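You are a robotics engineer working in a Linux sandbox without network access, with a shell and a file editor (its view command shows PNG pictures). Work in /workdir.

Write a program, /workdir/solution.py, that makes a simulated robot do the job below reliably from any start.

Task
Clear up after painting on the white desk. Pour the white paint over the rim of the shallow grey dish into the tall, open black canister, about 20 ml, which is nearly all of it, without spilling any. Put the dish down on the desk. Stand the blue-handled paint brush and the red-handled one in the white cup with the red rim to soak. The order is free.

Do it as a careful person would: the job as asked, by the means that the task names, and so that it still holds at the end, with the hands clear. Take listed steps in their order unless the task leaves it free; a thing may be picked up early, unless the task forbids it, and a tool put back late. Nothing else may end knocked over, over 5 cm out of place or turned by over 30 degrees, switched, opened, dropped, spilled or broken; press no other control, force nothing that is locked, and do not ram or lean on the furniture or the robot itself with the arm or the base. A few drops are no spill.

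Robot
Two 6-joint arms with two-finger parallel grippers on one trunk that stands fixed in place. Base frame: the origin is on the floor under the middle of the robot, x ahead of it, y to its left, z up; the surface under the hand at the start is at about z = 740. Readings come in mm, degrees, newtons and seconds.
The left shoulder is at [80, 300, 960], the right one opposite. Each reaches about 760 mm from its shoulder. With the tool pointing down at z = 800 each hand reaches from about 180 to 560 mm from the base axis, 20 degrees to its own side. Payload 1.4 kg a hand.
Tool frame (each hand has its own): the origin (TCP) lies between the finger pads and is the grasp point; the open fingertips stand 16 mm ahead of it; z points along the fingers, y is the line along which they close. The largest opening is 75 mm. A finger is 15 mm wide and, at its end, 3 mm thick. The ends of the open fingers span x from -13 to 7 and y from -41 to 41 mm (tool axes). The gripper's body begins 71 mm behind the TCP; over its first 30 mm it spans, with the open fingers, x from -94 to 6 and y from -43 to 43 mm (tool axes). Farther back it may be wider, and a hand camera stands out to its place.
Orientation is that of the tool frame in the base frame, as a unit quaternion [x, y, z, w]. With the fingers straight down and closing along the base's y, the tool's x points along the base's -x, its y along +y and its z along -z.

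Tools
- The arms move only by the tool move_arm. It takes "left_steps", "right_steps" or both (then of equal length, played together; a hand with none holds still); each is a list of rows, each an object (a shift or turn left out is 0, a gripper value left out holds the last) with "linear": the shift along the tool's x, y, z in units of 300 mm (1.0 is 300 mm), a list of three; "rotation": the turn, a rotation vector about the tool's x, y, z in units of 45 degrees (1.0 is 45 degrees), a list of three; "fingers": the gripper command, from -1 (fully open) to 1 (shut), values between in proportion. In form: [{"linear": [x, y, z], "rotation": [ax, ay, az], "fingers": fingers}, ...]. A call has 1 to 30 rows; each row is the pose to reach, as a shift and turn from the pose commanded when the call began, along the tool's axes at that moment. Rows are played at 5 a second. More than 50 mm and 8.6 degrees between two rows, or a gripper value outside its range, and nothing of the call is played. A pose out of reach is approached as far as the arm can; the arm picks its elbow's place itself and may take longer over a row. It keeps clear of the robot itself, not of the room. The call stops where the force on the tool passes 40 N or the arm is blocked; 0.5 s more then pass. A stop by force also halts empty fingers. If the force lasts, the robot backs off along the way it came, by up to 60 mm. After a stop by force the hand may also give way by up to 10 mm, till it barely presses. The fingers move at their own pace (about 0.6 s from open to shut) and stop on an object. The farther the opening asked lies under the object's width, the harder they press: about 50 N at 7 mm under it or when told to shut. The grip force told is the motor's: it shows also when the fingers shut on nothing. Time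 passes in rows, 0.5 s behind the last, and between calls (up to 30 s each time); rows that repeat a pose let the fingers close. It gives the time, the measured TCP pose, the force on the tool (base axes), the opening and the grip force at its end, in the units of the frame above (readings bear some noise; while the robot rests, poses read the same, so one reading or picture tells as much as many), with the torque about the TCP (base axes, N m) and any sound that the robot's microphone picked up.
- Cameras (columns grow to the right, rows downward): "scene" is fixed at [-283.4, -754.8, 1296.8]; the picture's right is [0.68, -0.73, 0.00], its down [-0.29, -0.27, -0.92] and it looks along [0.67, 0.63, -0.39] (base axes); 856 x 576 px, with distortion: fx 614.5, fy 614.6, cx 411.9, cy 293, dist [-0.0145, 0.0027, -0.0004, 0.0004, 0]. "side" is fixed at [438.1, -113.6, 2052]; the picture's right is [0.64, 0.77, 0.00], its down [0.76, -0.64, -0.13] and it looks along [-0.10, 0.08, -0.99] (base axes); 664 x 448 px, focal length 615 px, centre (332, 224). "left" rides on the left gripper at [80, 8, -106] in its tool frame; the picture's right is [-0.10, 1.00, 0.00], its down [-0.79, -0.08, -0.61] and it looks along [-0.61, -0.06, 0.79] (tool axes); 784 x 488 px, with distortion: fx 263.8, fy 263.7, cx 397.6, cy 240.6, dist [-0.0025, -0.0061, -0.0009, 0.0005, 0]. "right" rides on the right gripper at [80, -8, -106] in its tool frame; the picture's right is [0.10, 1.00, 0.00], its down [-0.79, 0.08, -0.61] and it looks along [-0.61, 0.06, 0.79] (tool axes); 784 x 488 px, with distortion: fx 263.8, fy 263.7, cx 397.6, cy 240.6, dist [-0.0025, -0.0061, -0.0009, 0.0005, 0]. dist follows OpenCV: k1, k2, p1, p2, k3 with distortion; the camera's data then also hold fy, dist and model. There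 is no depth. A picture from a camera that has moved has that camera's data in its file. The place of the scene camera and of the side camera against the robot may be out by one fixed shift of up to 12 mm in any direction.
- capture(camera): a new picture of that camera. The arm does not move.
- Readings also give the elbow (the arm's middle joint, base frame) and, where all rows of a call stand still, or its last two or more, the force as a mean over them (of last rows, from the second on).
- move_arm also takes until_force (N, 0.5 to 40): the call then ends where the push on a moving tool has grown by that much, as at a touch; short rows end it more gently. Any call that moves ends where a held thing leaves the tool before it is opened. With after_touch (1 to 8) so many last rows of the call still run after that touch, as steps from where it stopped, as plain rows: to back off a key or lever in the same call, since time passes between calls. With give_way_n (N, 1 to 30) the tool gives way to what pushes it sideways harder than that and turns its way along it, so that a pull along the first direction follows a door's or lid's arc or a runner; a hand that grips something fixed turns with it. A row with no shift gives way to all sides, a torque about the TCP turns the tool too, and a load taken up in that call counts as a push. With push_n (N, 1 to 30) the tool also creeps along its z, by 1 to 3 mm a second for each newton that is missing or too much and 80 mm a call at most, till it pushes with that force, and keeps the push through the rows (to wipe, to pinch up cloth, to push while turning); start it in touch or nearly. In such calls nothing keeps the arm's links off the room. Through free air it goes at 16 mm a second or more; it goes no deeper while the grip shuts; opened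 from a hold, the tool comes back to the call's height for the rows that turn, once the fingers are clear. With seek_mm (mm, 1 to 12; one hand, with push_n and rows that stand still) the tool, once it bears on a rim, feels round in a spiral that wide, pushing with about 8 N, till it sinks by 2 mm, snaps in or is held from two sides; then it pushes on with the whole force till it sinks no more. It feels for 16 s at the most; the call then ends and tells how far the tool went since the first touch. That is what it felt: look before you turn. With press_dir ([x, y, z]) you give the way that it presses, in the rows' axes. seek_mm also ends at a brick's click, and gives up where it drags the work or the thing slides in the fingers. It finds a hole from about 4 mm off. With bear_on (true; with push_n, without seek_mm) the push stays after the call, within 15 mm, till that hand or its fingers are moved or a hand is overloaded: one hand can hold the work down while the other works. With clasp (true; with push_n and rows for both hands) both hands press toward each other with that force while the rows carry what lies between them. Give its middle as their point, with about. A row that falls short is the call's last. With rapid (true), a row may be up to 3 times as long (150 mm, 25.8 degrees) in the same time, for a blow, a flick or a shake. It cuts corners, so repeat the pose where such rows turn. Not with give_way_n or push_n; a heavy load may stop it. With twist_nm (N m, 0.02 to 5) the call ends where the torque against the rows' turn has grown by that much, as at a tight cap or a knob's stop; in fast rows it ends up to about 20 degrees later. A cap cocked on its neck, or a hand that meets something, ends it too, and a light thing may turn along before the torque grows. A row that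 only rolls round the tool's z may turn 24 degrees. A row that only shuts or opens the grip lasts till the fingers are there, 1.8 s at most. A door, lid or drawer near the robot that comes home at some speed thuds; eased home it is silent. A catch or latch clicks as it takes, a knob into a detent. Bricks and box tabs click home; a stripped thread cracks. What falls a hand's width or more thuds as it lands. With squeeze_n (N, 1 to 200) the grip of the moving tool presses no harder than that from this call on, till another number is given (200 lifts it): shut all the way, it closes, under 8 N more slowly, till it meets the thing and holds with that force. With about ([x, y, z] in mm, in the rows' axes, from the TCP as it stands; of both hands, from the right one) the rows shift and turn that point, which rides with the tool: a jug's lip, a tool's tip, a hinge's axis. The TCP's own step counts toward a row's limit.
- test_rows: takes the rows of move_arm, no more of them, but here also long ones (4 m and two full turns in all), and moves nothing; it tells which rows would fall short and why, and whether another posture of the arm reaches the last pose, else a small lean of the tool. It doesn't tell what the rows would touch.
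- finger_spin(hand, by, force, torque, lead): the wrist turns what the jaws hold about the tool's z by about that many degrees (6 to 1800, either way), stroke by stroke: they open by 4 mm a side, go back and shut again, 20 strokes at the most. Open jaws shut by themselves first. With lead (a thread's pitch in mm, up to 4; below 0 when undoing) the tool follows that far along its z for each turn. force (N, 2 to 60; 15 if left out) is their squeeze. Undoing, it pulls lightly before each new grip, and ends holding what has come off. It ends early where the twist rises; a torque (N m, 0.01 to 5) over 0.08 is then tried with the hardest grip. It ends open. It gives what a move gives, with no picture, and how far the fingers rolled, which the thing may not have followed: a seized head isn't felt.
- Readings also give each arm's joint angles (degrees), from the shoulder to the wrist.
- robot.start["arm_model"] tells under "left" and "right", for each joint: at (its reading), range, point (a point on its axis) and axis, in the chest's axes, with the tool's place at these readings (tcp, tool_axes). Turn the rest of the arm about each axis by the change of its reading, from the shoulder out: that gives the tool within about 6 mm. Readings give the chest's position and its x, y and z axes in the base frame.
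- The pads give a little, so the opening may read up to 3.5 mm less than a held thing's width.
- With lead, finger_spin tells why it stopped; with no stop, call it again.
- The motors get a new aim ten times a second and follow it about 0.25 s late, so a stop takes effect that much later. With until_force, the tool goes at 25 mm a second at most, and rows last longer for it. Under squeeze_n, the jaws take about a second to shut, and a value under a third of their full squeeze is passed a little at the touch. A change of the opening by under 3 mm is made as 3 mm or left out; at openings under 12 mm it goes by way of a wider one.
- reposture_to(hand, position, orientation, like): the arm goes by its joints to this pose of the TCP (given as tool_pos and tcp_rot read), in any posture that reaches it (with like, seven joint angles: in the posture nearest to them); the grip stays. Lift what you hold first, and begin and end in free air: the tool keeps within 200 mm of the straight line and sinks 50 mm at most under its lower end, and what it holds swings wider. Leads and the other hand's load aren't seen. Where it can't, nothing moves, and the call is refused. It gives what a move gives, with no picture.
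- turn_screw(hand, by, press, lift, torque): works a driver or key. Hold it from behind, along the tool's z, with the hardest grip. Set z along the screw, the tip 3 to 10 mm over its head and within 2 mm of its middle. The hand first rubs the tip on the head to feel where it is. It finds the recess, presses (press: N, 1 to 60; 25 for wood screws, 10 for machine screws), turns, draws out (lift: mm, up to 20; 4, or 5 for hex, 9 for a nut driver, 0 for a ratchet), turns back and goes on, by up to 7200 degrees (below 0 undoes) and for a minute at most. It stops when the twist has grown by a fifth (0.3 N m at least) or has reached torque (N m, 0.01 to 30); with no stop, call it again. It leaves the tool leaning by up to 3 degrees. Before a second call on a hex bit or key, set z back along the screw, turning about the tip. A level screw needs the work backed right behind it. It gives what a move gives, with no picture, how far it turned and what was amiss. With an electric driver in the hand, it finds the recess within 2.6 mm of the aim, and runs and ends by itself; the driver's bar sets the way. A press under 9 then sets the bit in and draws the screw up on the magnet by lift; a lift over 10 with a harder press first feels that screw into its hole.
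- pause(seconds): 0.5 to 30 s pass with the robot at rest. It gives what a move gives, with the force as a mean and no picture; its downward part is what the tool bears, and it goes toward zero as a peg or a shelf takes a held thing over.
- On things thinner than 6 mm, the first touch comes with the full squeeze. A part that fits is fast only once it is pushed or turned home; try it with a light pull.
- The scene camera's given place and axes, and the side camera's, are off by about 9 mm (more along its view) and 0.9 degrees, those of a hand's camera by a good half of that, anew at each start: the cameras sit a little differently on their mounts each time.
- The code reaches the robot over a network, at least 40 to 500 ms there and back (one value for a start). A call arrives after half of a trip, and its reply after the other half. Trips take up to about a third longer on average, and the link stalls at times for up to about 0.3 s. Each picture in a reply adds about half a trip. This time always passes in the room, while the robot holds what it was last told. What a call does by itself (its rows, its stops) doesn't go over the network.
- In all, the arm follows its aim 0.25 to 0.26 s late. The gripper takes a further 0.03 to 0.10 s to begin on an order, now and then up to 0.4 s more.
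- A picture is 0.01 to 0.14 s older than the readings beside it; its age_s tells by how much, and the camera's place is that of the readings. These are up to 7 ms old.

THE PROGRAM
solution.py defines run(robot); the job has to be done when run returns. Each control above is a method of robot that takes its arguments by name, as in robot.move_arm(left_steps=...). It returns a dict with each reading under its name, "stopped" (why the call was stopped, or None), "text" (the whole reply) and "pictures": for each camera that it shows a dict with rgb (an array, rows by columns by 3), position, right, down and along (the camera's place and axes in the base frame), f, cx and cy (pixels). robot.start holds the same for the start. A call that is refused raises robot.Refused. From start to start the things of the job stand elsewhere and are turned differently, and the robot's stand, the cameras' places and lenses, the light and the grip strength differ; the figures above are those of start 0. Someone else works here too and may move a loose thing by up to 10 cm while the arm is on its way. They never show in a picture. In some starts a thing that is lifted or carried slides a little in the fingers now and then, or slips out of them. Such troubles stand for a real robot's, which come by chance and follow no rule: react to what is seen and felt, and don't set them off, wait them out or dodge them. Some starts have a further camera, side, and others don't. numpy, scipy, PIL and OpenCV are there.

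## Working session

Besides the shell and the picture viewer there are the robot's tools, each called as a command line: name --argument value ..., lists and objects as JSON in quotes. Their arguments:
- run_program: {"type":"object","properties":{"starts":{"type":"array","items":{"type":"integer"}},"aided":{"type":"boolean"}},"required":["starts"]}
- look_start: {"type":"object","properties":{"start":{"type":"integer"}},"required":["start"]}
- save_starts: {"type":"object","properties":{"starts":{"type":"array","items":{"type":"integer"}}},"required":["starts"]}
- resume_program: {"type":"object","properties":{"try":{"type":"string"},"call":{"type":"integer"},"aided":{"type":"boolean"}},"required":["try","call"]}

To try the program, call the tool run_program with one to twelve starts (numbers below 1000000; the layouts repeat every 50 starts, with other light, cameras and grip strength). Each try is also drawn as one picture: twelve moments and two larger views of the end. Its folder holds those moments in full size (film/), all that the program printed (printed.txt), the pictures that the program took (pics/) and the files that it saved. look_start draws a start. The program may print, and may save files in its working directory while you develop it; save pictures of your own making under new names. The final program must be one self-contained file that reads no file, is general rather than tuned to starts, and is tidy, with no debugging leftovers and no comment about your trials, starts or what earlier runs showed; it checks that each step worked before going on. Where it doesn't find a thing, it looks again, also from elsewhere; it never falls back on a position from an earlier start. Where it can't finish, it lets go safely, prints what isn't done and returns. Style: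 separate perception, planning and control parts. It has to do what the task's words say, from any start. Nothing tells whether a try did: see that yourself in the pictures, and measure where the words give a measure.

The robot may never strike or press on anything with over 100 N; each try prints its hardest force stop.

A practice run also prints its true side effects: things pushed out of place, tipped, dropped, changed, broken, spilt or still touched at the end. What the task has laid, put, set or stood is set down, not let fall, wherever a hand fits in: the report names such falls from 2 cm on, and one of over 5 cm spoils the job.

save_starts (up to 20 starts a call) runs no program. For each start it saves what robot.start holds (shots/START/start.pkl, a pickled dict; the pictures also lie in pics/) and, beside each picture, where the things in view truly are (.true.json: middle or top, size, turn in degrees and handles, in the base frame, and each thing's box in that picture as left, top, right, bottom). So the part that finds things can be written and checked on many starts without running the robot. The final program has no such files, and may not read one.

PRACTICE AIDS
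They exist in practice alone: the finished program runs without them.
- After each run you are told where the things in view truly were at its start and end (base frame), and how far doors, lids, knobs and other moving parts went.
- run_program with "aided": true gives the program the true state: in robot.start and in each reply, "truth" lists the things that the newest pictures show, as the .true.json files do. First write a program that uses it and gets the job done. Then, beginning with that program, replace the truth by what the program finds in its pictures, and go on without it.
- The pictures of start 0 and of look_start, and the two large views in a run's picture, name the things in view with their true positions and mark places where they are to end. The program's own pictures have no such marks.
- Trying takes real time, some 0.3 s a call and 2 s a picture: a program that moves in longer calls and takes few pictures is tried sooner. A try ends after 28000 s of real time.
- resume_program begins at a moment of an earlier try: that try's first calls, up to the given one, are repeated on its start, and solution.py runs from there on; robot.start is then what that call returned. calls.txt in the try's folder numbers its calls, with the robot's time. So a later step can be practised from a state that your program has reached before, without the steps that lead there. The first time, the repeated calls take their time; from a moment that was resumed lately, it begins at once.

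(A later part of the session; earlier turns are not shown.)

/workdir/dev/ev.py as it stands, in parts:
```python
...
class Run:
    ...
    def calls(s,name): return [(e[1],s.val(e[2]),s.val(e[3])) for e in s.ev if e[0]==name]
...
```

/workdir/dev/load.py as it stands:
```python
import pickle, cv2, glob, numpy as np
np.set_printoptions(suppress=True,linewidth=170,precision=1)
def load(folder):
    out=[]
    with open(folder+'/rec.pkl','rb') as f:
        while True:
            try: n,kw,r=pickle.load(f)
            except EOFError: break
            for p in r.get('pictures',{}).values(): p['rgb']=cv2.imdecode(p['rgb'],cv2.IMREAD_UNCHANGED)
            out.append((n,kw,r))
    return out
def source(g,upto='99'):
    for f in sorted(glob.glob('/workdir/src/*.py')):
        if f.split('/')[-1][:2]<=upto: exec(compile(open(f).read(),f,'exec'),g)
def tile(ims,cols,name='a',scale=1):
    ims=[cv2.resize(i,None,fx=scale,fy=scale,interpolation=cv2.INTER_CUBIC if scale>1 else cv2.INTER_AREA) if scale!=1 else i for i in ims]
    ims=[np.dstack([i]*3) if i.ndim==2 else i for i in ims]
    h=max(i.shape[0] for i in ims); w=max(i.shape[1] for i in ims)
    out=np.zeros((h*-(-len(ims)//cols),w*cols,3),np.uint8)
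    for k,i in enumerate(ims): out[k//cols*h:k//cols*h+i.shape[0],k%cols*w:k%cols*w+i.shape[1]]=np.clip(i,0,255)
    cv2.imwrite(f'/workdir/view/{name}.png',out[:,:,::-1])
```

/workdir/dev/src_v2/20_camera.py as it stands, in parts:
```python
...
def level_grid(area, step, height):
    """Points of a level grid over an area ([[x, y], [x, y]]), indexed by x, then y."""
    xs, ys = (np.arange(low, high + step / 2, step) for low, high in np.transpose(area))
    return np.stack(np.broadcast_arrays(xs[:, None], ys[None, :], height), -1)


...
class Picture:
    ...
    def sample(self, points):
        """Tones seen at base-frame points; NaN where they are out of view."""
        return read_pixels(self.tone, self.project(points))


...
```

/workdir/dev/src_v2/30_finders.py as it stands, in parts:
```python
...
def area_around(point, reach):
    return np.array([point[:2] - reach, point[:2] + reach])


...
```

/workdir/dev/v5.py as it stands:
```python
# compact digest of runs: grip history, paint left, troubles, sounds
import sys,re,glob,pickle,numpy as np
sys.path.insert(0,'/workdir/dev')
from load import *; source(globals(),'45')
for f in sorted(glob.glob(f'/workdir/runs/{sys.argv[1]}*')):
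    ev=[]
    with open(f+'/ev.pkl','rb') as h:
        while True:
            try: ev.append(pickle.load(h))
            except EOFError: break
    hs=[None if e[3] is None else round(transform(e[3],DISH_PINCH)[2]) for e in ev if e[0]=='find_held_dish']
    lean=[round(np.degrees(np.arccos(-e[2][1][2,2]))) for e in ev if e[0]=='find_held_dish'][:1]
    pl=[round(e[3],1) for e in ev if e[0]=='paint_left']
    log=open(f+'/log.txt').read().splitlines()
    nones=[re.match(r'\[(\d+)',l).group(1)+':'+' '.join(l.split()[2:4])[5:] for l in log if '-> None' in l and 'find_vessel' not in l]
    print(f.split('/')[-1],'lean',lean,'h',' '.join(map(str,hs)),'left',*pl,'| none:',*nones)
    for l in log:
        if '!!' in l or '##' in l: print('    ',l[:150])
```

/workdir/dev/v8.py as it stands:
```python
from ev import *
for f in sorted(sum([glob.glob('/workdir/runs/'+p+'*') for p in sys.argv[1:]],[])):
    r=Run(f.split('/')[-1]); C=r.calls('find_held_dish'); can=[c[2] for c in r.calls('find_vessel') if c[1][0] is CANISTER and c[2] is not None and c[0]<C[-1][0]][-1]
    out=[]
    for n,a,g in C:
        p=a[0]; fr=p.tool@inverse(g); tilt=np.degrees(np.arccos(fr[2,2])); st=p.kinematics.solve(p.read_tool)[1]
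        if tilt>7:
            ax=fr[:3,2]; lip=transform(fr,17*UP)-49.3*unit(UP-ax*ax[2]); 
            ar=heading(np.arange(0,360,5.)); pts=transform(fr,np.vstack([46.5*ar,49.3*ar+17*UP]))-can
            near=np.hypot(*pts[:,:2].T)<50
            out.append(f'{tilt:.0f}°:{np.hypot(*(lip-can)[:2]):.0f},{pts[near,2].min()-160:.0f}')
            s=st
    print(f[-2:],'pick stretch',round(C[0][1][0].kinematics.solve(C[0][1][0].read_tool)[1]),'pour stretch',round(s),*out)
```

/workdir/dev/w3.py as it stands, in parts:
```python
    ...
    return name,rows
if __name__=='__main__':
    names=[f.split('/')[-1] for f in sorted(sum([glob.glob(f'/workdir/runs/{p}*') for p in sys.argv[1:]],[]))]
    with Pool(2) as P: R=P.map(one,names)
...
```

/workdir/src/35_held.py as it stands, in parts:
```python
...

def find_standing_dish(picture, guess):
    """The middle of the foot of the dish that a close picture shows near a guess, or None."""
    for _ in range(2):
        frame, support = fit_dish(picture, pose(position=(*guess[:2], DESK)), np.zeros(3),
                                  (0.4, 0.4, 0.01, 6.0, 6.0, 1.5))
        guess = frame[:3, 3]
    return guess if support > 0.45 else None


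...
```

run_program --starts '[156,55,56,70,71,79,149,206,90,97,68,60]'

```text
start 156: the program ran to its end; ended at 351 s after 172 calls; force stops 0; side effects: none; picture: runs/025_start156/film.png
truly, at the start (base frame, mm): mixing dish middle [594.0, -43.0, 748.0], turned -6.0 degrees; canister middle [675.0, 173.0, 820.0], turned 139.0 degrees; white hobby desk top [560.0, -50.0, 740.0], turned -180.0 degrees; paint brush middle [501.0, -269.0, 743.0], turned 180.0 degrees; rinsing cup middle [706.0, -32.0, 783.0], turned 100.0 degrees; paint brush middle [581.0, -289.0, 743.0], turned -180.0 degrees; paper sheet middle [500.0, 408.0, 862.0], its own corners [[681.0, 425.0, 862.0], [424.0, 573.0, 861.0], [319.0, 391.0, 859.0], [576.0, 244.0, 851.0]], 100% lying open; canister lid middle [480.0, 220.0, 751.0], turned -180.0 degrees; shoe box lid middle [554.0, 424.0, 861.0], turned to -0.0 degrees (shut 0.0, open 125.0); shoe box middle [554.0, 424.0, 799.0], turned -180.0 degrees; bag clip middle [637.0, -440.0, 749.0], turned 165.0 degrees; bag clip jaw middle [635.0, -452.0, 749.0], turned to -0.0 degrees (shut 0.0, open 32.0); glue cap middle [706.0, -200.0, 928.0], turned -162.0 degrees; glue bottle middle [706.0, -200.0, 826.0], turned -162.0 degrees; soda bottle middle [595.0, -565.0, 852.0], turned -165.0 degrees; lid middle [595.0, -565.0, 959.0], turned -165.0 degrees
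truly, at the end (base frame, mm): mixing dish middle [595.0, -42.0, 748.0], turned -2.0 degrees; canister middle [675.0, 173.0, 820.0], turned 139.0 degrees; white hobby desk top [560.0, -50.0, 740.0], turned -180.0 degrees; paint brush middle [729.0, -25.0, 817.0], turned 127.0 degrees; rinsing cup middle [706.0, -32.0, 783.0], turned 100.0 degrees; paint brush middle [727.0, -18.0, 818.0], turned -133.0 degrees; paper sheet middle [500.0, 408.0, 862.0], its own corners [[681.0, 425.0, 862.0], [424.0, 573.0, 861.0], [319.0, 391.0, 859.0], [576.0, 244.0, 851.0]], 100% lying open; shoe box lid middle [554.0, 424.0, 861.0], turned to -0.0 degrees (shut 0.0, open 125.0); canister lid middle [480.0, 220.0, 751.0], turned -180.0 degrees; shoe box middle [554.0, 424.0, 799.0], turned -180.0 degrees; lid middle [595.0, -565.0, 959.0], turned -165.0 degrees; soda bottle middle [595.0, -565.0, 852.0], turned -165.0 degrees; glue cap middle [706.0, -200.0, 928.0], turned -162.0 degrees; bag clip middle [637.0, -440.0, 749.0], turned 165.0 degrees; bag clip jaw middle [635.0, -452.0, 749.0], turned to -0.0 degrees (shut 0.0, open 32.0); glue bottle middle [706.0, -200.0, 826.0], turned -162.0 degrees
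truly, parts that move: shoe box lid turns from 0 (shut) to 125 (open) degrees: -0 at the start, -0 to -0 on the way, -0 at the end; bag clip jaw turns from 0 (shut) to 32 (open) degrees: -0 at the start, -0 to -0 on the way, -0 at the end
calls 172 t 351.0 cpu 29

start 55: the program ran to its end; ended at 305 s after 169 calls; force stops 0; side effects: none; picture: runs/025_start55/film.png
truly, at the start (base frame, mm): mixing dish middle [489.0, 53.0, 748.0], turned 64.0 degrees; canister middle [700.0, 185.0, 820.0], turned -158.0 degrees; white hobby desk top [560.0, 0.0, 740.0], turned -180.0 degrees; paint brush middle [501.0, -219.0, 743.0], turned 180.0 degrees; rinsing cup middle [627.0, -4.0, 783.0], turned -88.0 degrees; paint brush middle [581.0, -239.0, 743.0], turned -180.0 degrees; canister lid middle [480.0, 270.0, 751.0], turned -180.0 degrees; paper sheet middle [500.0, 458.0, 862.0], its own corners [[681.0, 475.0, 862.0], [424.0, 623.0, 861.0], [319.0, 441.0, 859.0], [576.0, 294.0, 851.0]], 100% lying open; shoe box lid middle [554.0, 474.0, 861.0], turned to -0.0 degrees (shut 0.0, open 125.0); shoe box middle [554.0, 474.0, 799.0], turned -180.0 degrees; bag clip middle [637.0, -390.0, 749.0], turned 165.0 degrees; bag clip jaw middle [635.0, -402.0, 749.0], turned to -0.0 degrees (shut 0.0, open 32.0); soda bottle middle [595.0, -515.0, 852.0], turned -165.0 degrees; lid middle [595.0, -515.0, 959.0], turned -165.0 degrees; glue cap middle [706.0, -150.0, 928.0], turned -162.0 degrees; paper note middle [714.0, -337.0, 741.0], its own corners [[757.0, -292.0, 740.0], [658.0, -309.0, 740.0], [671.0, -383.0, 740.0], [770.0, -365.0, 740.0]], 100% lying open
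truly, at the end (base frame, mm): mixing dish middle [488.0, 54.0, 748.0], turned 55.0 degrees; canister middle [700.0, 185.0, 820.0], turned -158.0 degrees; white hobby desk top [560.0, 0.0, 740.0], turned -180.0 degrees; paint brush middle [651.0, 2.0, 817.0], turned -89.0 degrees; rinsing cup middle [627.0, -4.0, 783.0], turned -88.0 degrees; paint brush middle [647.0, 11.0, 817.0], turned 146.0 degrees; paper sheet middle [500.0, 458.0, 862.0], its own corners [[681.0, 475.0, 862.0], [424.0, 623.0, 861.0], [319.0, 441.0, 859.0], [576.0, 294.0, 851.0]], 100% lying open; shoe box lid middle [554.0, 474.0, 861.0], turned to -0.0 degrees (shut 0.0, open 125.0); canister lid middle [480.0, 270.0, 751.0], turned -180.0 degrees; lid middle [595.0, -515.0, 959.0], turned -165.0 degrees; shoe box middle [554.0, 474.0, 799.0], turned -180.0 degrees; soda bottle middle [595.0, -515.0, 852.0], turned -165.0 degrees; bag clip jaw middle [635.0, -402.0, 749.0], turned to -0.0 degrees (shut 0.0, open 32.0); bag clip middle [637.0, -390.0, 749.0], turned 165.0 degrees; glue cap middle [706.0, -150.0, 928.0], turned -162.0 degrees
truly, parts that move: shoe box lid turns from 0 (shut) to 125 (open) degrees: -0 at the start, -0 to -0 on the way, -0 at the end; bag clip jaw turns from 0 (shut) to 32 (open) degrees: -0 at the start, -0 to -0 on the way, -0 at the end; printer nozzle heat knob turns from 0 (shut) to 280 (open) degrees: 0 at the start, 0 to 0 on the way, 0 at the end; printer power switch turns from 0 (shut) to 44 (open) degrees: -0 at the start, -0 to -0 on the way, -0 at the end
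calls 169 t 304.4 cpu 30

start 56: the program ran to its end; ended at 286 s after 171 calls; force stops 0; side effects: none; picture: runs/025_start56/film.png
truly, at the start (base frame, mm): mixing dish middle [594.0, -43.0, 748.0], turned -6.0 degrees; canister middle [675.0, 173.0, 820.0], turned 139.0 degrees; white hobby desk top [560.0, -50.0, 740.0], turned -180.0 degrees; paint brush middle [501.0, -269.0, 743.0], turned 180.0 degrees; rinsing cup middle [706.0, -32.0, 783.0], turned 100.0 degrees; paint brush middle [581.0, -289.0, 743.0], turned -180.0 degrees; paper sheet middle [500.0, 408.0, 862.0], its own corners [[681.0, 425.0, 862.0], [424.0, 573.0, 861.0], [319.0, 391.0, 859.0], [576.0, 244.0, 851.0]], 100% lying open; canister lid middle [480.0, 220.0, 751.0], turned -180.0 degrees; shoe box lid middle [554.0, 424.0, 861.0], turned to -0.0 degrees (shut 0.0, open 125.0); shoe box middle [554.0, 424.0, 799.0], turned -180.0 degrees; bag clip middle [637.0, -440.0, 749.0], turned 165.0 degrees; bag clip jaw middle [635.0, -452.0, 749.0], turned to -0.0 degrees (shut 0.0, open 32.0); glue cap middle [706.0, -200.0, 928.0], turned -162.0 degrees; glue bottle middle [706.0, -200.0, 826.0], turned -162.0 degrees; soda bottle middle [595.0, -565.0, 852.0], turned -165.0 degrees; lid middle [595.0, -565.0, 959.0], turned -165.0 degrees
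truly, at the end (base frame, mm): mixing dish middle [596.0, -46.0, 748.0], turned -10.0 degrees; canister middle [675.0, 173.0, 820.0], turned 139.0 degrees; white hobby desk top [560.0, -50.0, 740.0], turned -180.0 degrees; paint brush middle [730.0, -22.0, 817.0], turned 120.0 degrees; rinsing cup middle [706.0, -32.0, 783.0], turned 100.0 degrees; paint brush middle [731.0, -34.0, 817.0], turned -147.0 degrees; paper sheet middle [500.0, 408.0, 862.0], its own corners [[681.0, 425.0, 862.0], [424.0, 573.0, 861.0], [319.0, 391.0, 859.0], [576.0, 244.0, 851.0]], 100% lying open; shoe box lid middle [554.0, 424.0, 861.0], turned to -0.0 degrees (shut 0.0, open 125.0); canister lid middle [480.0, 220.0, 751.0], turned -180.0 degrees; shoe box middle [554.0, 424.0, 799.0], turned -180.0 degrees; lid middle [595.0, -565.0, 959.0], turned -165.0 degrees; soda bottle middle [595.0, -565.0, 852.0], turned -165.0 degrees; glue cap middle [706.0, -200.0, 928.0], turned -162.0 degrees; bag clip middle [637.0, -440.0, 749.0], turned 165.0 degrees; bag clip jaw middle [635.0, -452.0, 749.0], turned to -0.0 degrees (shut 0.0, open 32.0); glue bottle middle [706.0, -200.0, 826.0], turned -162.0 degrees
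truly, parts that move: shoe box lid turns from 0 (shut) to 125 (open) degrees: -0 at the start, -0 to -0 on the way, -0 at the end; bag clip jaw turns from 0 (shut) to 32 (open) degrees: -0 at the start, -0 to -0 on the way, -0 at the end
calls 171 t 285.5 cpu 28

start 70: the program ran to its end; ended at 280 s after 164 calls; force stops 0; side effects: none; picture: runs/025_start70/film.png
truly, at the start (base frame, mm): mixing dish middle [452.0, -100.0, 748.0], turned 106.0 degrees; canister middle [649.0, 105.0, 820.0], turned 141.0 degrees; white hobby desk top [510.0, -50.0, 740.0], turned -180.0 degrees; paint brush middle [451.0, -269.0, 743.0], turned 180.0 degrees; rinsing cup middle [586.0, -59.0, 783.0], turned -59.0 degrees; paint brush middle [531.0, -289.0, 743.0], turned -180.0 degrees; paper sheet middle [450.0, 408.0, 862.0], its own corners [[631.0, 425.0, 862.0], [374.0, 573.0, 861.0], [269.0, 391.0, 859.0], [526.0, 244.0, 851.0]], 100% lying open; canister lid middle [430.0, 220.0, 751.0], turned -180.0 degrees; shoe box lid middle [504.0, 424.0, 861.0], turned to -0.0 degrees (shut 0.0, open 125.0); shoe box middle [504.0, 424.0, 799.0], turned -180.0 degrees; bag clip middle [587.0, -440.0, 749.0], turned 165.0 degrees; bag clip jaw middle [585.0, -452.0, 749.0], turned to -0.0 degrees (shut 0.0, open 32.0); glue cap middle [656.0, -200.0, 928.0], turned -162.0 degrees; glue bottle middle [656.0, -200.0, 826.0], turned -162.0 degrees; soda bottle middle [545.0, -565.0, 852.0], turned -165.0 degrees; lid middle [545.0, -565.0, 959.0], turned -165.0 degrees
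truly, at the end (base frame, mm): mixing dish middle [453.0, -104.0, 748.0], turned 113.0 degrees; canister middle [649.0, 105.0, 820.0], turned 141.0 degrees; white hobby desk top [510.0, -50.0, 740.0], turned -180.0 degrees; paint brush middle [610.0, -52.0, 817.0], turned -107.0 degrees; rinsing cup middle [586.0, -59.0, 783.0], turned -59.0 degrees; paint brush middle [604.0, -40.0, 818.0], turned 164.0 degrees; paper sheet middle [450.0, 408.0, 862.0], its own corners [[631.0, 425.0, 862.0], [374.0, 573.0, 861.0], [269.0, 391.0, 859.0], [526.0, 244.0, 851.0]], 100% lying open; shoe box lid middle [504.0, 424.0, 861.0], turned to -0.0 degrees (shut 0.0, open 125.0); canister lid middle [430.0, 220.0, 751.0], turned -180.0 degrees; shoe box middle [504.0, 424.0, 799.0], turned -180.0 degrees; lid middle [545.0, -565.0, 959.0], turned -165.0 degrees; glue cap middle [656.0, -200.0, 928.0], turned -162.0 degrees; soda bottle middle [545.0, -565.0, 852.0], turned -165.0 degrees; bag clip middle [587.0, -440.0, 749.0], turned 165.0 degrees; bag clip jaw middle [585.0, -452.0, 749.0], turned to -0.0 degrees (shut 0.0, open 32.0); glue bottle middle [656.0, -200.0, 826.0], turned -162.0 degrees
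truly, parts that move: shoe box lid turns from 0 (shut) to 125 (open) degrees: -0 at the start, -0 to -0 on the way, -0 at the end; bag clip jaw turns from 0 (shut) to 32 (open) degrees: -0 at the start, -0 to -0 on the way, -0 at the end
calls 164 t 280.1 cpu 30

start 71: the program ran to its end; ended at 296 s after 162 calls; force stops 0; side effects: none; picture: runs/025_start71/film.png
truly, at the start (base frame, mm): mixing dish middle [575.0, 42.0, 748.0], turned 22.0 degrees; canister middle [695.0, 197.0, 820.0], turned -114.0 degrees; white hobby desk top [560.0, 0.0, 740.0], turned -180.0 degrees; paint brush middle [501.0, -219.0, 743.0], turned 180.0 degrees; rinsing cup middle [705.0, 55.0, 783.0], turned 163.0 degrees; paint brush middle [581.0, -239.0, 743.0], turned -180.0 degrees; canister lid middle [480.0, 270.0, 751.0], turned -180.0 degrees; paper sheet middle [500.0, 458.0, 862.0], its own corners [[681.0, 475.0, 862.0], [424.0, 623.0, 861.0], [319.0, 441.0, 859.0], [576.0, 294.0, 851.0]], 100% lying open; shoe box lid middle [554.0, 474.0, 861.0], turned to -0.0 degrees (shut 0.0, open 125.0); shoe box middle [554.0, 474.0, 799.0], turned -180.0 degrees; bag clip middle [637.0, -390.0, 749.0], turned 165.0 degrees; bag clip jaw middle [635.0, -402.0, 749.0], turned to -0.0 degrees (shut 0.0, open 32.0); soda bottle middle [595.0, -515.0, 852.0], turned -165.0 degrees; lid middle [595.0, -515.0, 959.0], turned -165.0 degrees; glue cap middle [706.0, -150.0, 928.0], turned -162.0 degrees; paper note middle [714.0, -337.0, 741.0], its own corners [[757.0, -292.0, 740.0], [658.0, -309.0, 740.0], [671.0, -383.0, 740.0], [770.0, -365.0, 740.0]], 100% lying open
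truly, at the end (base frame, mm): mixing dish middle [576.0, 41.0, 748.0], turned 17.0 degrees; canister middle [695.0, 197.0, 820.0], turned -114.0 degrees; white hobby desk top [560.0, 0.0, 740.0], turned -180.0 degrees; paint brush middle [726.0, 68.0, 817.0], turned 19.0 degrees; rinsing cup middle [705.0, 55.0, 783.0], turned 163.0 degrees; paint brush middle [707.0, 83.0, 821.0], turned 142.0 degrees; paper sheet middle [500.0, 458.0, 862.0], its own corners [[681.0, 475.0, 862.0], [424.0, 623.0, 861.0], [319.0, 441.0, 859.0], [576.0, 294.0, 851.0]], 100% lying open; shoe box lid middle [554.0, 474.0, 861.0], turned to -0.0 degrees (shut 0.0, open 125.0); canister lid middle [480.0, 270.0, 751.0], turned -180.0 degrees; lid middle [595.0, -515.0, 959.0], turned -165.0 degrees; shoe box middle [554.0, 474.0, 799.0], turned -180.0 degrees; soda bottle middle [595.0, -515.0, 852.0], turned -165.0 degrees; bag clip jaw middle [635.0, -402.0, 749.0], turned to -0.0 degrees (shut 0.0, open 32.0); bag clip middle [637.0, -390.0, 749.0], turned 165.0 degrees; glue cap middle [706.0, -150.0, 928.0], turned -162.0 degrees
truly, parts that move: shoe box lid turns from 0 (shut) to 125 (open) degrees: -0 at the start, -0 to -0 on the way, -0 at the end; bag clip jaw turns from 0 (shut) to 32 (open) degrees: -0 at the start, -0 to -0 on the way, -0 at the end; printer nozzle heat knob turns from 0 (shut) to 280 (open) degrees: 0 at the start, 0 to 0 on the way, 0 at the end; printer power switch turns from 0 (shut) to 44 (open) degrees: -0 at the start, -0 to -0 on the way, -0 at the end
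calls 162 t 296.1 cpu 29

start 79: the program ran to its end; ended at 315 s after 173 calls; force stops 0; side effects: none; picture: runs/025_start79/film.png
truly, at the start (base frame, mm): mixing dish middle [491.0, 38.0, 748.0], turned -99.0 degrees; canister middle [670.0, 238.0, 820.0], turned -176.0 degrees; white hobby desk top [560.0, 0.0, 740.0], turned -180.0 degrees; paint brush middle [501.0, -219.0, 743.0], turned 180.0 degrees; rinsing cup middle [676.0, 128.0, 783.0], turned -1.0 degrees; paint brush middle [581.0, -239.0, 743.0], turned -180.0 degrees; canister lid middle [480.0, 270.0, 751.0], turned -180.0 degrees; paper sheet middle [500.0, 458.0, 862.0], its own corners [[681.0, 475.0, 862.0], [424.0, 623.0, 861.0], [319.0, 441.0, 859.0], [576.0, 294.0, 851.0]], 100% lying open; shoe box lid middle [554.0, 474.0, 861.0], turned to -0.0 degrees (shut 0.0, open 125.0); shoe box middle [554.0, 474.0, 799.0], turned -180.0 degrees; bag clip middle [637.0, -390.0, 749.0], turned 165.0 degrees; bag clip jaw middle [635.0, -402.0, 749.0], turned to -0.0 degrees (shut 0.0, open 32.0); soda bottle middle [595.0, -515.0, 852.0], turned -165.0 degrees; lid middle [595.0, -515.0, 959.0], turned -165.0 degrees; glue cap middle [706.0, -150.0, 928.0], turned -162.0 degrees; glue bottle middle [706.0, -150.0, 826.0], turned -162.0 degrees
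truly, at the end (base frame, mm): mixing dish middle [491.0, 38.0, 748.0], turned -113.0 degrees; canister middle [670.0, 238.0, 820.0], turned -176.0 degrees; white hobby desk top [560.0, 0.0, 740.0], turned -180.0 degrees; paint brush middle [661.0, 145.0, 817.0], turned -159.0 degrees; rinsing cup middle [677.0, 126.0, 783.0], turned -1.0 degrees; paint brush middle [691.0, 106.0, 818.0], turned -151.0 degrees; paper sheet middle [500.0, 458.0, 862.0], its own corners [[681.0, 475.0, 862.0], [424.0, 623.0, 861.0], [319.0, 441.0, 859.0], [576.0, 294.0, 851.0]], 100% lying open; shoe box lid middle [554.0, 474.0, 861.0], turned to -0.0 degrees (shut 0.0, open 125.0); canister lid middle [480.0, 270.0, 751.0], turned -180.0 degrees; lid middle [595.0, -515.0, 959.0], turned -165.0 degrees; shoe box middle [554.0, 474.0, 799.0], turned -180.0 degrees; soda bottle middle [595.0, -515.0, 852.0], turned -165.0 degrees; bag clip jaw middle [635.0, -402.0, 749.0], turned to -0.0 degrees (shut 0.0, open 32.0); bag clip middle [637.0, -390.0, 749.0], turned 165.0 degrees; glue cap middle [706.0, -150.0, 928.0], turned -162.0 degrees
truly, parts that move: shoe box lid turns from 0 (shut) to 125 (open) degrees: -0 at the start, -0 to -0 on the way, -0 at the end; bag clip jaw turns from 0 (shut) to 32 (open) degrees: -0 at the start, -0 to -0 on the way, -0 at the end
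calls 173 t 314.8 cpu 29

start 149: the program ran to its end; ended at 352 s after 171 calls; force stops 0; side effects: none; picture: runs/025_start149/film.png
truly, at the start (base frame, mm): mixing dish middle [536.0, 11.0, 748.0], turned 169.0 degrees; canister middle [705.0, 112.0, 820.0], turned 99.0 degrees; white hobby desk top [560.0, -50.0, 740.0], turned -180.0 degrees; paint brush middle [501.0, -269.0, 743.0], turned 180.0 degrees; rinsing cup middle [704.0, -75.0, 783.0], turned -22.0 degrees; paint brush middle [581.0, -289.0, 743.0], turned -180.0 degrees; paper sheet middle [500.0, 408.0, 862.0], its own corners [[681.0, 425.0, 862.0], [424.0, 573.0, 861.0], [319.0, 391.0, 859.0], [576.0, 244.0, 851.0]], 100% lying open; canister lid middle [480.0, 220.0, 751.0], turned -180.0 degrees; shoe box lid middle [554.0, 424.0, 861.0], turned to -0.0 degrees (shut 0.0, open 125.0); shoe box middle [554.0, 424.0, 799.0], turned -180.0 degrees; bag clip middle [637.0, -440.0, 749.0], turned 165.0 degrees; bag clip jaw middle [635.0, -452.0, 749.0], turned to -0.0 degrees (shut 0.0, open 32.0); glue cap middle [706.0, -200.0, 928.0], turned -162.0 degrees; soda bottle middle [595.0, -565.0, 852.0], turned -165.0 degrees; glue bottle middle [706.0, -200.0, 826.0], turned -162.0 degrees; lid middle [595.0, -565.0, 959.0], turned -165.0 degrees
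truly, at the end (base frame, mm): mixing dish middle [538.0, 9.0, 748.0], turned 168.0 degrees; canister middle [705.0, 112.0, 820.0], turned 99.0 degrees; white hobby desk top [560.0, -50.0, 740.0], turned -180.0 degrees; paint brush middle [728.0, -71.0, 817.0], turned -98.0 degrees; rinsing cup middle [704.0, -75.0, 783.0], turned -22.0 degrees; paint brush middle [726.0, -63.0, 817.0], turned -88.0 degrees; paper sheet middle [500.0, 408.0, 862.0], its own corners [[681.0, 425.0, 862.0], [424.0, 573.0, 861.0], [319.0, 391.0, 859.0], [576.0, 244.0, 851.0]], 100% lying open; shoe box lid middle [554.0, 424.0, 861.0], turned to -0.0 degrees (shut 0.0, open 125.0); canister lid middle [480.0, 220.0, 751.0], turned -180.0 degrees; shoe box middle [554.0, 424.0, 799.0], turned -180.0 degrees; lid middle [595.0, -565.0, 959.0], turned -165.0 degrees; soda bottle middle [595.0, -565.0, 852.0], turned -165.0 degrees; glue cap middle [706.0, -200.0, 928.0], turned -162.0 degrees; bag clip middle [637.0, -440.0, 749.0], turned 165.0 degrees; bag clip jaw middle [635.0, -452.0, 749.0], turned to -0.0 degrees (shut 0.0, open 32.0); glue bottle middle [706.0, -200.0, 826.0], turned -162.0 degrees
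truly, parts that move: shoe box lid turns from 0 (shut) to 125 (open) degrees: -0 at the start, -0 to -0 on the way, -0 at the end; bag clip jaw turns from 0 (shut) to 32 (open) degrees: -0 at the start, -0 to -0 on the way, -0 at the end
calls 171 t 351.5 cpu 29

start 206: the program ran to its end; ended at 305 s after 170 calls; force stops 0; side effects: none; picture: runs/025_start206/film.png
truly, at the start (base frame, mm): mixing dish middle [594.0, -43.0, 748.0], turned -6.0 degrees; canister middle [675.0, 173.0, 820.0], turned 139.0 degrees; white hobby desk top [560.0, -50.0, 740.0], turned -180.0 degrees; paint brush middle [501.0, -269.0, 743.0], turned 180.0 degrees; rinsing cup middle [706.0, -32.0, 783.0], turned 100.0 degrees; paint brush middle [581.0, -289.0, 743.0], turned -180.0 degrees; paper sheet middle [500.0, 408.0, 862.0], its own corners [[681.0, 425.0, 862.0], [424.0, 573.0, 861.0], [319.0, 391.0, 859.0], [576.0, 244.0, 851.0]], 100% lying open; canister lid middle [480.0, 220.0, 751.0], turned -180.0 degrees; shoe box lid middle [554.0, 424.0, 861.0], turned to -0.0 degrees (shut 0.0, open 125.0); shoe box middle [554.0, 424.0, 799.0], turned -180.0 degrees; bag clip middle [637.0, -440.0, 749.0], turned 165.0 degrees; bag clip jaw middle [635.0, -452.0, 749.0], turned to -0.0 degrees (shut 0.0, open 32.0); glue cap middle [706.0, -200.0, 928.0], turned -162.0 degrees; glue bottle middle [706.0, -200.0, 826.0], turned -162.0 degrees; soda bottle middle [595.0, -565.0, 852.0], turned -165.0 degrees; lid middle [595.0, -565.0, 959.0], turned -165.0 degrees
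truly, at the end (base frame, mm): mixing dish middle [598.0, -47.0, 748.0], turned -21.0 degrees; canister middle [675.0, 173.0, 820.0], turned 139.0 degrees; white hobby desk top [560.0, -50.0, 740.0], turned -180.0 degrees; paint brush middle [731.0, -32.0, 817.0], turned -105.0 degrees; rinsing cup middle [706.0, -32.0, 783.0], turned 100.0 degrees; paint brush middle [730.0, -24.0, 817.0], turned -172.0 degrees; paper sheet middle [500.0, 408.0, 862.0], its own corners [[681.0, 425.0, 862.0], [424.0, 573.0, 861.0], [319.0, 391.0, 859.0], [576.0, 244.0, 851.0]], 100% lying open; shoe box lid middle [554.0, 424.0, 861.0], turned to -0.0 degrees (shut 0.0, open 125.0); canister lid middle [480.0, 220.0, 751.0], turned -180.0 degrees; shoe box middle [554.0, 424.0, 799.0], turned -180.0 degrees; lid middle [595.0, -565.0, 959.0], turned -165.0 degrees; soda bottle middle [595.0, -565.0, 852.0], turned -165.0 degrees; glue cap middle [706.0, -200.0, 928.0], turned -162.0 degrees; bag clip middle [637.0, -440.0, 749.0], turned 165.0 degrees; bag clip jaw middle [635.0, -452.0, 749.0], turned to -0.0 degrees (shut 0.0, open 32.0); glue bottle middle [706.0, -200.0, 826.0], turned -162.0 degrees
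truly, parts that move: shoe box lid turns from 0 (shut) to 125 (open) degrees: -0 at the start, -0 to -0 on the way, -0 at the end; bag clip jaw turns from 0 (shut) to 32 (open) degrees: -0 at the start, -0 to -0 on the way, -0 at the end
calls 170 t 305.0 cpu 29

start 90: the program ran to its end; ended at 351 s after 167 calls; force stops 0; side effects: none; picture: runs/025_start90/film.png
truly, at the start (base frame, mm): mixing dish middle [558.0, 34.0, 748.0], turned -79.0 degrees; canister middle [534.0, 159.0, 820.0], turned 0.0 degrees; white hobby desk top [610.0, 0.0, 740.0], turned -180.0 degrees; paint brush middle [551.0, -219.0, 743.0], turned 180.0 degrees; rinsing cup middle [734.0, 46.0, 783.0], turned 105.0 degrees; paint brush middle [631.0, -239.0, 743.0], turned -180.0 degrees; canister lid middle [530.0, 270.0, 751.0], turned -180.0 degrees; paper sheet middle [550.0, 458.0, 862.0], its own corners [[731.0, 475.0, 862.0], [474.0, 623.0, 861.0], [369.0, 441.0, 859.0], [626.0, 294.0, 851.0]], 100% lying open; shoe box lid middle [604.0, 474.0, 861.0], turned to -0.0 degrees (shut 0.0, open 125.0); shoe box middle [604.0, 474.0, 799.0], turned -180.0 degrees; soda bottle middle [645.0, -515.0, 852.0], turned -165.0 degrees; bag clip middle [687.0, -390.0, 749.0], turned 165.0 degrees; bag clip jaw middle [685.0, -402.0, 749.0], turned to -0.0 degrees (shut 0.0, open 32.0); lid middle [645.0, -515.0, 959.0], turned -165.0 degrees; glue cap middle [756.0, -150.0, 928.0], turned -162.0 degrees; glue bottle middle [756.0, -150.0, 826.0], turned -162.0 degrees
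truly, at the end (base frame, mm): mixing dish middle [560.0, 33.0, 748.0], turned -73.0 degrees; canister middle [534.0, 159.0, 820.0], turned 0.0 degrees; white hobby desk top [610.0, 0.0, 740.0], turned -180.0 degrees; paint brush middle [722.0, 67.0, 817.0], turned -177.0 degrees; rinsing cup middle [734.0, 46.0, 783.0], turned 105.0 degrees; paint brush middle [745.0, 23.0, 818.0], turned 177.0 degrees; paper sheet middle [550.0, 458.0, 862.0], its own corners [[731.0, 475.0, 862.0], [474.0, 623.0, 861.0], [369.0, 441.0, 859.0], [626.0, 294.0, 851.0]], 100% lying open; canister lid middle [530.0, 270.0, 751.0], turned -180.0 degrees; shoe box lid middle [604.0, 474.0, 861.0], turned to -0.0 degrees (shut 0.0, open 125.0); lid middle [645.0, -515.0, 959.0], turned -165.0 degrees; shoe box middle [604.0, 474.0, 799.0], turned -180.0 degrees; soda bottle middle [645.0, -515.0, 852.0], turned -165.0 degrees; bag clip jaw middle [685.0, -402.0, 749.0], turned to -0.0 degrees (shut 0.0, open 32.0); bag clip middle [687.0, -390.0, 749.0], turned 165.0 degrees
truly, parts that move: shoe box lid turns from 0 (shut) to 125 (open) degrees: -0 at the start, -0 to -0 on the way, -0 at the end; bag clip jaw turns from 0 (shut) to 32 (open) degrees: -0 at the start, -0 to -0 on the way, -0 at the end
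calls 167 t 350.7 cpu 30

start 97: the program ran to its end; ended at 307 s after 166 calls; force stops 0; side effects: none; picture: runs/025_start97/film.png
truly, at the start (base frame, mm): mixing dish middle [458.0, -53.0, 748.0], turned -9.0 degrees; canister middle [638.0, 232.0, 820.0], turned 165.0 degrees; white hobby desk top [510.0, 0.0, 740.0], turned -180.0 degrees; paint brush middle [451.0, -219.0, 743.0], turned 180.0 degrees; rinsing cup middle [599.0, -6.0, 783.0], turned -172.0 degrees; paint brush middle [531.0, -239.0, 743.0], turned -180.0 degrees; canister lid middle [430.0, 270.0, 751.0], turned -180.0 degrees; paper sheet middle [450.0, 458.0, 862.0], its own corners [[631.0, 475.0, 862.0], [374.0, 623.0, 861.0], [269.0, 441.0, 859.0], [526.0, 294.0, 851.0]], 100% lying open; shoe box lid middle [504.0, 474.0, 861.0], turned to -0.0 degrees (shut 0.0, open 125.0); shoe box middle [504.0, 474.0, 799.0], turned -180.0 degrees; bag clip middle [587.0, -390.0, 749.0], turned 165.0 degrees; bag clip jaw middle [585.0, -402.0, 749.0], turned to -0.0 degrees (shut 0.0, open 32.0); soda bottle middle [545.0, -515.0, 852.0], turned -165.0 degrees; lid middle [545.0, -515.0, 959.0], turned -165.0 degrees; glue cap middle [656.0, -150.0, 928.0], turned -162.0 degrees; paper note middle [664.0, -337.0, 741.0], its own corners [[707.0, -292.0, 740.0], [608.0, -309.0, 740.0], [621.0, -383.0, 740.0], [720.0, -365.0, 740.0]], 100% lying open
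truly, at the end (base frame, mm): mixing dish middle [459.0, -54.0, 748.0], turned -7.0 degrees; canister middle [638.0, 232.0, 820.0], turned 165.0 degrees; white hobby desk top [510.0, 0.0, 740.0], turned -180.0 degrees; paint brush middle [618.0, 10.0, 817.0], turned 84.0 degrees; rinsing cup middle [599.0, -6.0, 783.0], turned -172.0 degrees; paint brush middle [623.0, 2.0, 818.0], turned 105.0 degrees; paper sheet middle [450.0, 458.0, 862.0], its own corners [[631.0, 475.0, 862.0], [374.0, 623.0, 861.0], [269.0, 441.0, 859.0], [526.0, 294.0, 851.0]], 100% lying open; shoe box lid middle [504.0, 474.0, 861.0], turned to -0.0 degrees (shut 0.0, open 125.0); lid middle [545.0, -515.0, 959.0], turned -165.0 degrees; canister lid middle [430.0, 270.0, 751.0], turned -180.0 degrees; shoe box middle [504.0, 474.0, 799.0], turned -180.0 degrees; soda bottle middle [545.0, -515.0, 852.0], turned -165.0 degrees; bag clip jaw middle [585.0, -402.0, 749.0], turned to -0.0 degrees (shut 0.0, open 32.0); bag clip middle [587.0, -390.0, 749.0], turned 165.0 degrees; glue cap middle [656.0, -150.0, 928.0], turned -162.0 degrees; glue bottle middle [656.0, -150.0, 826.0], turned -162.0 degrees
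truly, parts that move: shoe box lid turns from 0 (shut) to 125 (open) degrees: -0 at the start, -0 to -0 on the way, -0 at the end; bag clip jaw turns from 0 (shut) to 32 (open) degrees: -0 at the start, -0 to -0 on the way, -0 at the end; printer nozzle heat knob turns from 0 (shut) to 280 (open) degrees: 0 at the start, 0 to 0 on the way, 0 at the end
calls 166 t 306.9 cpu 33

start 68: the program ran to its end; ended at 338 s after 164 calls; force stops 0; side effects: none; picture: runs/025_start68/film.png
truly, at the start (base frame, mm): mixing dish middle [409.0, 105.0, 748.0], turned -23.0 degrees; canister middle [656.0, 166.0, 820.0], turned -174.0 degrees; white hobby desk top [510.0, 0.0, 740.0], turned -180.0 degrees; paint brush middle [451.0, -219.0, 743.0], turned 180.0 degrees; rinsing cup middle [606.0, -32.0, 783.0], turned -158.0 degrees; paint brush middle [531.0, -239.0, 743.0], turned -180.0 degrees; canister lid middle [430.0, 270.0, 751.0], turned -180.0 degrees; paper sheet middle [450.0, 458.0, 862.0], its own corners [[631.0, 475.0, 862.0], [374.0, 623.0, 861.0], [269.0, 441.0, 859.0], [526.0, 294.0, 851.0]], 100% lying open; shoe box lid middle [504.0, 474.0, 861.0], turned to -0.0 degrees (shut 0.0, open 125.0); shoe box middle [504.0, 474.0, 799.0], turned -180.0 degrees; bag clip middle [587.0, -390.0, 749.0], turned 165.0 degrees; soda bottle middle [545.0, -515.0, 852.0], turned -165.0 degrees; lid middle [545.0, -515.0, 959.0], turned -165.0 degrees; glue cap middle [656.0, -150.0, 928.0], turned -162.0 degrees; paper note middle [664.0, -337.0, 741.0], its own corners [[707.0, -292.0, 740.0], [608.0, -309.0, 740.0], [621.0, -383.0, 740.0], [720.0, -365.0, 740.0]], 100% lying open; glue bottle middle [656.0, -150.0, 826.0], turned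 -162.0 degrees
truly, at the end (base frame, mm): mixing dish middle [410.0, 101.0, 748.0], turned -36.0 degrees; canister middle [656.0, 166.0, 820.0], turned -174.0 degrees; white hobby desk top [510.0, 0.0, 740.0], turned -180.0 degrees; paint brush middle [629.0, -24.0, 817.0], turned -102.0 degrees; rinsing cup middle [606.0, -32.0, 783.0], turned -158.0 degrees; paint brush middle [623.0, -13.0, 818.0], turned 163.0 degrees; paper sheet middle [450.0, 458.0, 862.0], its own corners [[631.0, 475.0, 862.0], [374.0, 623.0, 861.0], [269.0, 441.0, 859.0], [526.0, 294.0, 851.0]], 100% lying open; shoe box lid middle [504.0, 474.0, 861.0], turned to -0.0 degrees (shut 0.0, open 125.0); lid middle [545.0, -515.0, 959.0], turned -165.0 degrees; canister lid middle [430.0, 270.0, 751.0], turned -180.0 degrees; shoe box middle [504.0, 474.0, 799.0], turned -180.0 degrees; soda bottle middle [545.0, -515.0, 852.0], turned -165.0 degrees; bag clip middle [587.0, -390.0, 749.0], turned 165.0 degrees; bag clip jaw middle [585.0, -402.0, 749.0], turned to -0.0 degrees (shut 0.0, open 32.0); glue cap middle [656.0, -150.0, 928.0], turned -162.0 degrees; glue bottle middle [656.0, -150.0, 826.0], turned -162.0 degrees
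truly, parts that move: shoe box lid turns from 0 (shut) to 125 (open) degrees: -0 at the start, -0 to -0 on the way, -0 at the end; bag clip jaw turns from 0 (shut) to 32 (open) degrees: -0 at the start, -0 to -0 on the way, -0 at the end; printer nozzle heat knob turns from 0 (shut) to 280 (open) degrees: 0 at the start, 0 to 0 on the way, 0 at the end
calls 164 t 338.1 cpu 31

start 60: the program ran to its end; ended at 296 s after 176 calls; force stops 0; side effects: none; picture: runs/025_start60/film.png
truly, at the start (base frame, mm): mixing dish middle [407.0, 19.0, 748.0], turned 155.0 degrees; canister middle [581.0, 245.0, 820.0], turned -161.0 degrees; white hobby desk top [510.0, 50.0, 740.0], turned -180.0 degrees; paint brush middle [451.0, -169.0, 743.0], turned 180.0 degrees; rinsing cup middle [592.0, 121.0, 783.0], turned 142.0 degrees; paint brush middle [531.0, -189.0, 743.0], turned -180.0 degrees; canister lid middle [430.0, 320.0, 751.0], turned -180.0 degrees; paper sheet middle [450.0, 508.0, 862.0], its own corners [[631.0, 525.0, 862.0], [374.0, 673.0, 861.0], [269.0, 491.0, 859.0], [526.0, 344.0, 851.0]], 100% lying open; soda bottle middle [545.0, -465.0, 852.0], turned -165.0 degrees; lid middle [545.0, -465.0, 959.0], turned -165.0 degrees; bag clip jaw middle [585.0, -352.0, 749.0], turned to -0.0 degrees (shut 0.0, open 32.0); bag clip middle [587.0, -340.0, 749.0], turned 165.0 degrees; shoe box lid middle [504.0, 524.0, 861.0], turned to -0.0 degrees (shut 0.0, open 125.0); shoe box middle [504.0, 524.0, 799.0], turned -180.0 degrees; paper note middle [664.0, -287.0, 741.0], its own corners [[707.0, -242.0, 740.0], [608.0, -259.0, 740.0], [621.0, -333.0, 740.0], [720.0, -315.0, 740.0]], 100% lying open; model tower middle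 [670.0, -400.0, 759.0], turned -180.0 degrees
truly, at the end (base frame, mm): mixing dish middle [408.0, 16.0, 748.0], turned 148.0 degrees; canister middle [581.0, 245.0, 820.0], turned -161.0 degrees; white hobby desk top [510.0, 50.0, 740.0], turned -180.0 degrees; paint brush middle [600.0, 144.0, 817.0], turned 139.0 degrees; rinsing cup middle [592.0, 121.0, 783.0], turned 143.0 degrees; paint brush middle [613.0, 138.0, 820.0], turned -168.0 degrees; lid middle [545.0, -465.0, 959.0], turned -165.0 degrees; paper sheet middle [450.0, 508.0, 862.0], its own corners [[631.0, 525.0, 862.0], [374.0, 673.0, 861.0], [269.0, 491.0, 859.0], [526.0, 344.0, 851.0]], 100% lying open; canister lid middle [430.0, 320.0, 751.0], turned -180.0 degrees; shoe box lid middle [504.0, 524.0, 861.0], turned to -0.0 degrees (shut 0.0, open 125.0); soda bottle middle [545.0, -465.0, 852.0], turned -165.0 degrees; shoe box middle [504.0, 524.0, 799.0], turned -180.0 degrees; bag clip jaw middle [585.0, -352.0, 749.0], turned to -0.0 degrees (shut 0.0, open 32.0); bag clip middle [587.0, -340.0, 749.0], turned 165.0 degrees; glue cap middle [656.0, -100.0, 928.0], turned -162.0 degrees; printer nozzle heat knob middle [628.0, -535.0, 791.0], turned to 0.0 degrees (shut 0.0, open 280.0)
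truly, parts that move: bag clip jaw turns from 0 (shut) to 32 (open) degrees: -0 at the start, -0 to -0 on the way, -0 at the end; shoe box lid turns from 0 (shut) to 125 (open) degrees: -0 at the start, -0 to -0 on the way, -0 at the end; printer nozzle heat knob turns from 0 (shut) to 280 (open) degrees: 0 at the start, 0 to 0 on the way, 0 at the end; printer power switch turns from 0 (shut) to 44 (open) degrees: -0 at the start, -0 to -0 on the way, -0 at the end
calls 176 t 295.9 cpu 32
```

```bash
cd /workdir/dev; python3 v5.py 025; python3 v8.py 025; cat p9.py p10.py; cat build.sh
```

```text
025_start149 lean [47] h 6 6 6 6 7 6 6 6 6 6 7 6 left 0.8 | none:
025_start156 lean [43] h 7 7 7 7 6 6 7 6 7 6 8 7 left 0.7 | none:
025_start206 lean [43] h 6 6 5 5 6 5 6 6 5 6 5 5 left 0.6 | none:
025_start55 lean [44] h 6 7 6 7 7 6 6 7 7 7 8 8 left 0.1 | none:
025_start56 lean [43] h 7 8 7 7 6 5 7 6 6 6 7 7 left 0.6 | none:
025_start60 lean [32] h 7 6 6 7 7 6 7 7 6 8 7 6 7 left 0.7 | none:
025_start68 lean [40] h 7 6 6 5 6 5 6 6 7 6 7 7 left 0.8 | none:
025_start70 lean [43] h 6 6 6 8 7 7 7 6 7 7 8 7 left 1.1 | none:
025_start71 lean [43] h 7 6 6 6 6 6 6 7 7 7 7 6 left 0.8 | none:
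025_start79 lean [36] h 7 7 8 8 7 8 8 7 9 7 7 8 left 0.6 | none:
025_start90 lean [31] h 7 6 6 6 6 6 6 7 7 6 6 left 0.1 | none:
025_start97 lean [36] h 7 8 6 6 7 6 6 6 6 6 6 7 7 left 0.6 | none:
49 pick stretch 135 pour stretch 61 12°:12,17 20°:10,15 28°:13,21 36°:13,15 43°:12,14 50°:12,14
56 pick stretch 48 pour stretch 49 11°:5,23 19°:4,17 29°:2,20 35°:5,16 44°:4,18 50°:4,15
06 pick stretch 53 pour stretch 58 11°:5,16 19°:5,16 28°:5,16 37°:4,22 44°:5,20 51°:6,21
55 pick stretch 176 pour stretch 56 11°:3,21 21°:7,19 27°:5,21 37°:4,15 44°:5,18 50°:5,16
56 pick stretch 47 pour stretch 57 11°:4,23 19°:4,18 29°:5,20 37°:5,19 44°:5,19 50°:4,18
60 pick stretch 164 pour stretch 57 11°:4,22 19°:3,22 28°:4,21 34°:3,16 44°:3,15 51°:5,17
68 pick stretch 253 pour stretch 28 10°:6,22 19°:4,19 27°:6,23 35°:5,24 44°:6,29 50°:3,25
70 pick stretch 94 pour stretch 18 10°:4,13 20°:5,20 28°:6,24 35°:4,18 43°:4,24 50°:5,23
71 pick stretch 94 pour stretch 9 10°:7,21 19°:4,21 27°:4,19 35°:6,18 44°:7,24 51°:6,17
79 pick stretch 143 pour stretch 59 10°:5,21 20°:5,23 28°:3,22 35°:3,22 44°:4,25 50°:4,18
90 pick stretch 60 pour stretch 73 10°:5,21 20°:3,23 28°:4,16 35°:2,14 43°:3,15 51°:4,19
97 pick stretch 111 pour stretch 18 10°:7,14 19°:4,23 27°:5,25 36°:5,25 43°:3,26 50°:4,24


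def run(robot):
    place = Workplace(robot); place.survey(); room=place.room
    step = PaintStep(place); step.pick_up(); step.carry_to_canister(); arm=step.arm
    for tilt in TILTS:
        step.tilt_to(tilt); step.measure_grip()
        if tilt in DWELL:
            robot.pause(seconds=3); step.measure_grip()
    step.tilt_to(0); place.park(place.other(arm))
    spot = room.places[DISH] + 30*heading(step.pour.yaw+step.pour.lip) - 100*UP
    step.carry(step.pour.dish_at(spot, 0))
    arm.follow(step.pour.tools(spot, step.grip, np.arange(10, 81, 10)), STEADY); robot.pause(seconds=12); step.measure_grip()
TILTS=(8,12); DWELL=(8,12)


def run(robot):
    place = Workplace(robot); place.survey(); room=place.room
    step = PaintStep(place); step.pick_up(); step.carry_to_canister(); arm=step.arm
    T = (44, 50, 56)[int(robot.start['left_tool_pos'][0]*10) % 3]
    out=[]
    for tilt in [t for t in (10,20,28,36,44,50,56) if t<=T]:
        step.tilt_to(tilt); p=step.measure_grip(); step.check_canister()
        if tilt>=36: out.append((tilt, round(np.degrees(np.arccos((p.tool@inverse(step.grip))[2,2]))), round(paint_left(p,step.grip),1)))
    robot.pause(seconds=3); p=step.measure_grip(); out.append(round(paint_left(p,step.grip),1))
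    print(out)
    step.tilt_to(0); place.park(place.other(arm))
    spot = room.places[DISH] + 30*heading(step.pour.yaw+step.pour.lip) - 100*UP
    step.carry(step.pour.dish_at(spot, 0))
    arm.follow(step.pour.tools(spot, step.grip, np.arange(10, 81, 10)), STEADY); robot.pause(seconds=12); step.measure_grip()
#!/bin/bash
# build.sh [probe.py] : sources (+probe) + recorder ; build.sh final : sources only
cd /workdir
if [ "$1" = final ]; then cat src/*.py > solution.py; else cat src/*.py $@ dev/rec.py > solution.py; fi
python3 -m py_compile solution.py && wc -l solution.py
```

```bash
cd /workdir/dev; cat > w4.py <<'E'
from ev import *
from multiprocessing import Pool
def one(name):
    r=Run(name); C=[c for c in r.calls('find_standing_dish') if c[2] is not None]
    n,a,g=C[0]; p=a[0]
    grid=level_grid(area_around(g,50),0.4,g[2]+7.5)
    im=p.sample(grid.reshape(-1,3)).reshape(grid.shape)
    rr=np.hypot(*(grid[...,:2]-g[:2]).transpose(2,0,1))
    L=np.nan_to_num(im.mean(-1)); w=np.median(L[rr<15])
    return name,np.uint8(np.clip(np.nan_to_num(im)/w*230,0,255))
if __name__=='__main__':
    names=[f.split('/')[-1] for f in sorted(sum([glob.glob(f'/workdir/runs/{p}*') for p in sys.argv[1:]],[]))]
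    with Pool(2) as P: R=P.map(one,names)
    ims=[]
    for n,im in R:
        im=cv2.resize(np.ascontiguousarray(im),(190,190)); cv2.putText(im,n[9:],(2,14),0,.5,(255,0,0),1); ims.append(im)
    tile(ims,8)
E
rm -f ../view/*.png; python3 w4.py 021 022 024 025
```

```text
multiprocessing.pool.RemoteTraceback: 
"""
Traceback (most recent call last):
  File "/workdir/dev/w4.py", line 7, in one
    im=p.sample(grid.reshape(-1,3)).reshape(grid.shape)
       ~~~~~~~~^^^^^^^^^^^^^^^^^^^^
  File "/workdir/src/20_camera.py", line 87, in sample
    return read_pixels(self.tone, self.project(points))
  File "/workdir/src/20_camera.py", line 17, in read_pixels
    values = cv2.remap(image, rows, None, cv2.INTER_LINEAR, borderValue=(np.nan,) * 3)
cv2.error: OpenCV(4.12.0) /io/opencv/modules/imgproc/src/imgwarp.cpp:1713: error: (-215:Assertion failed) dst.cols < SHRT_MAX && dst.rows < SHRT_MAX && src.cols < SHRT_MAX && src.rows < SHRT_MAX in function 'remap'

"""

The above exception was the direct cause of the following exception:

Traceback (most recent call last):
  File "/workdir/dev/w4.py", line 13, in <module>
    with Pool(2) as P: R=P.map(one,names)
                         ~~~~~^^^^^^^^^^^
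cv2.error: OpenCV(4.12.0) /io/opencv/modules/imgproc/src/imgwarp.cpp:1713: error: (-215:Assertion failed) dst.cols < SHRT_MAX && dst.rows < SHRT_MAX && src.cols < SHRT_MAX && src.rows < SHRT_MAX in function 'remap'
```

View /workdir/view/a.png

```text
The path /workdir/view/a.png does not exist. Please provide a valid path.
```

```bash
cd /workdir/dev; sed -i 's/im=p.sample(grid.reshape(-1,3)).reshape(grid.shape)/im=p.sample(grid)/' w4.py; python3 w4.py 021 022 024 025; ls ../view
```

```text
a.png
```

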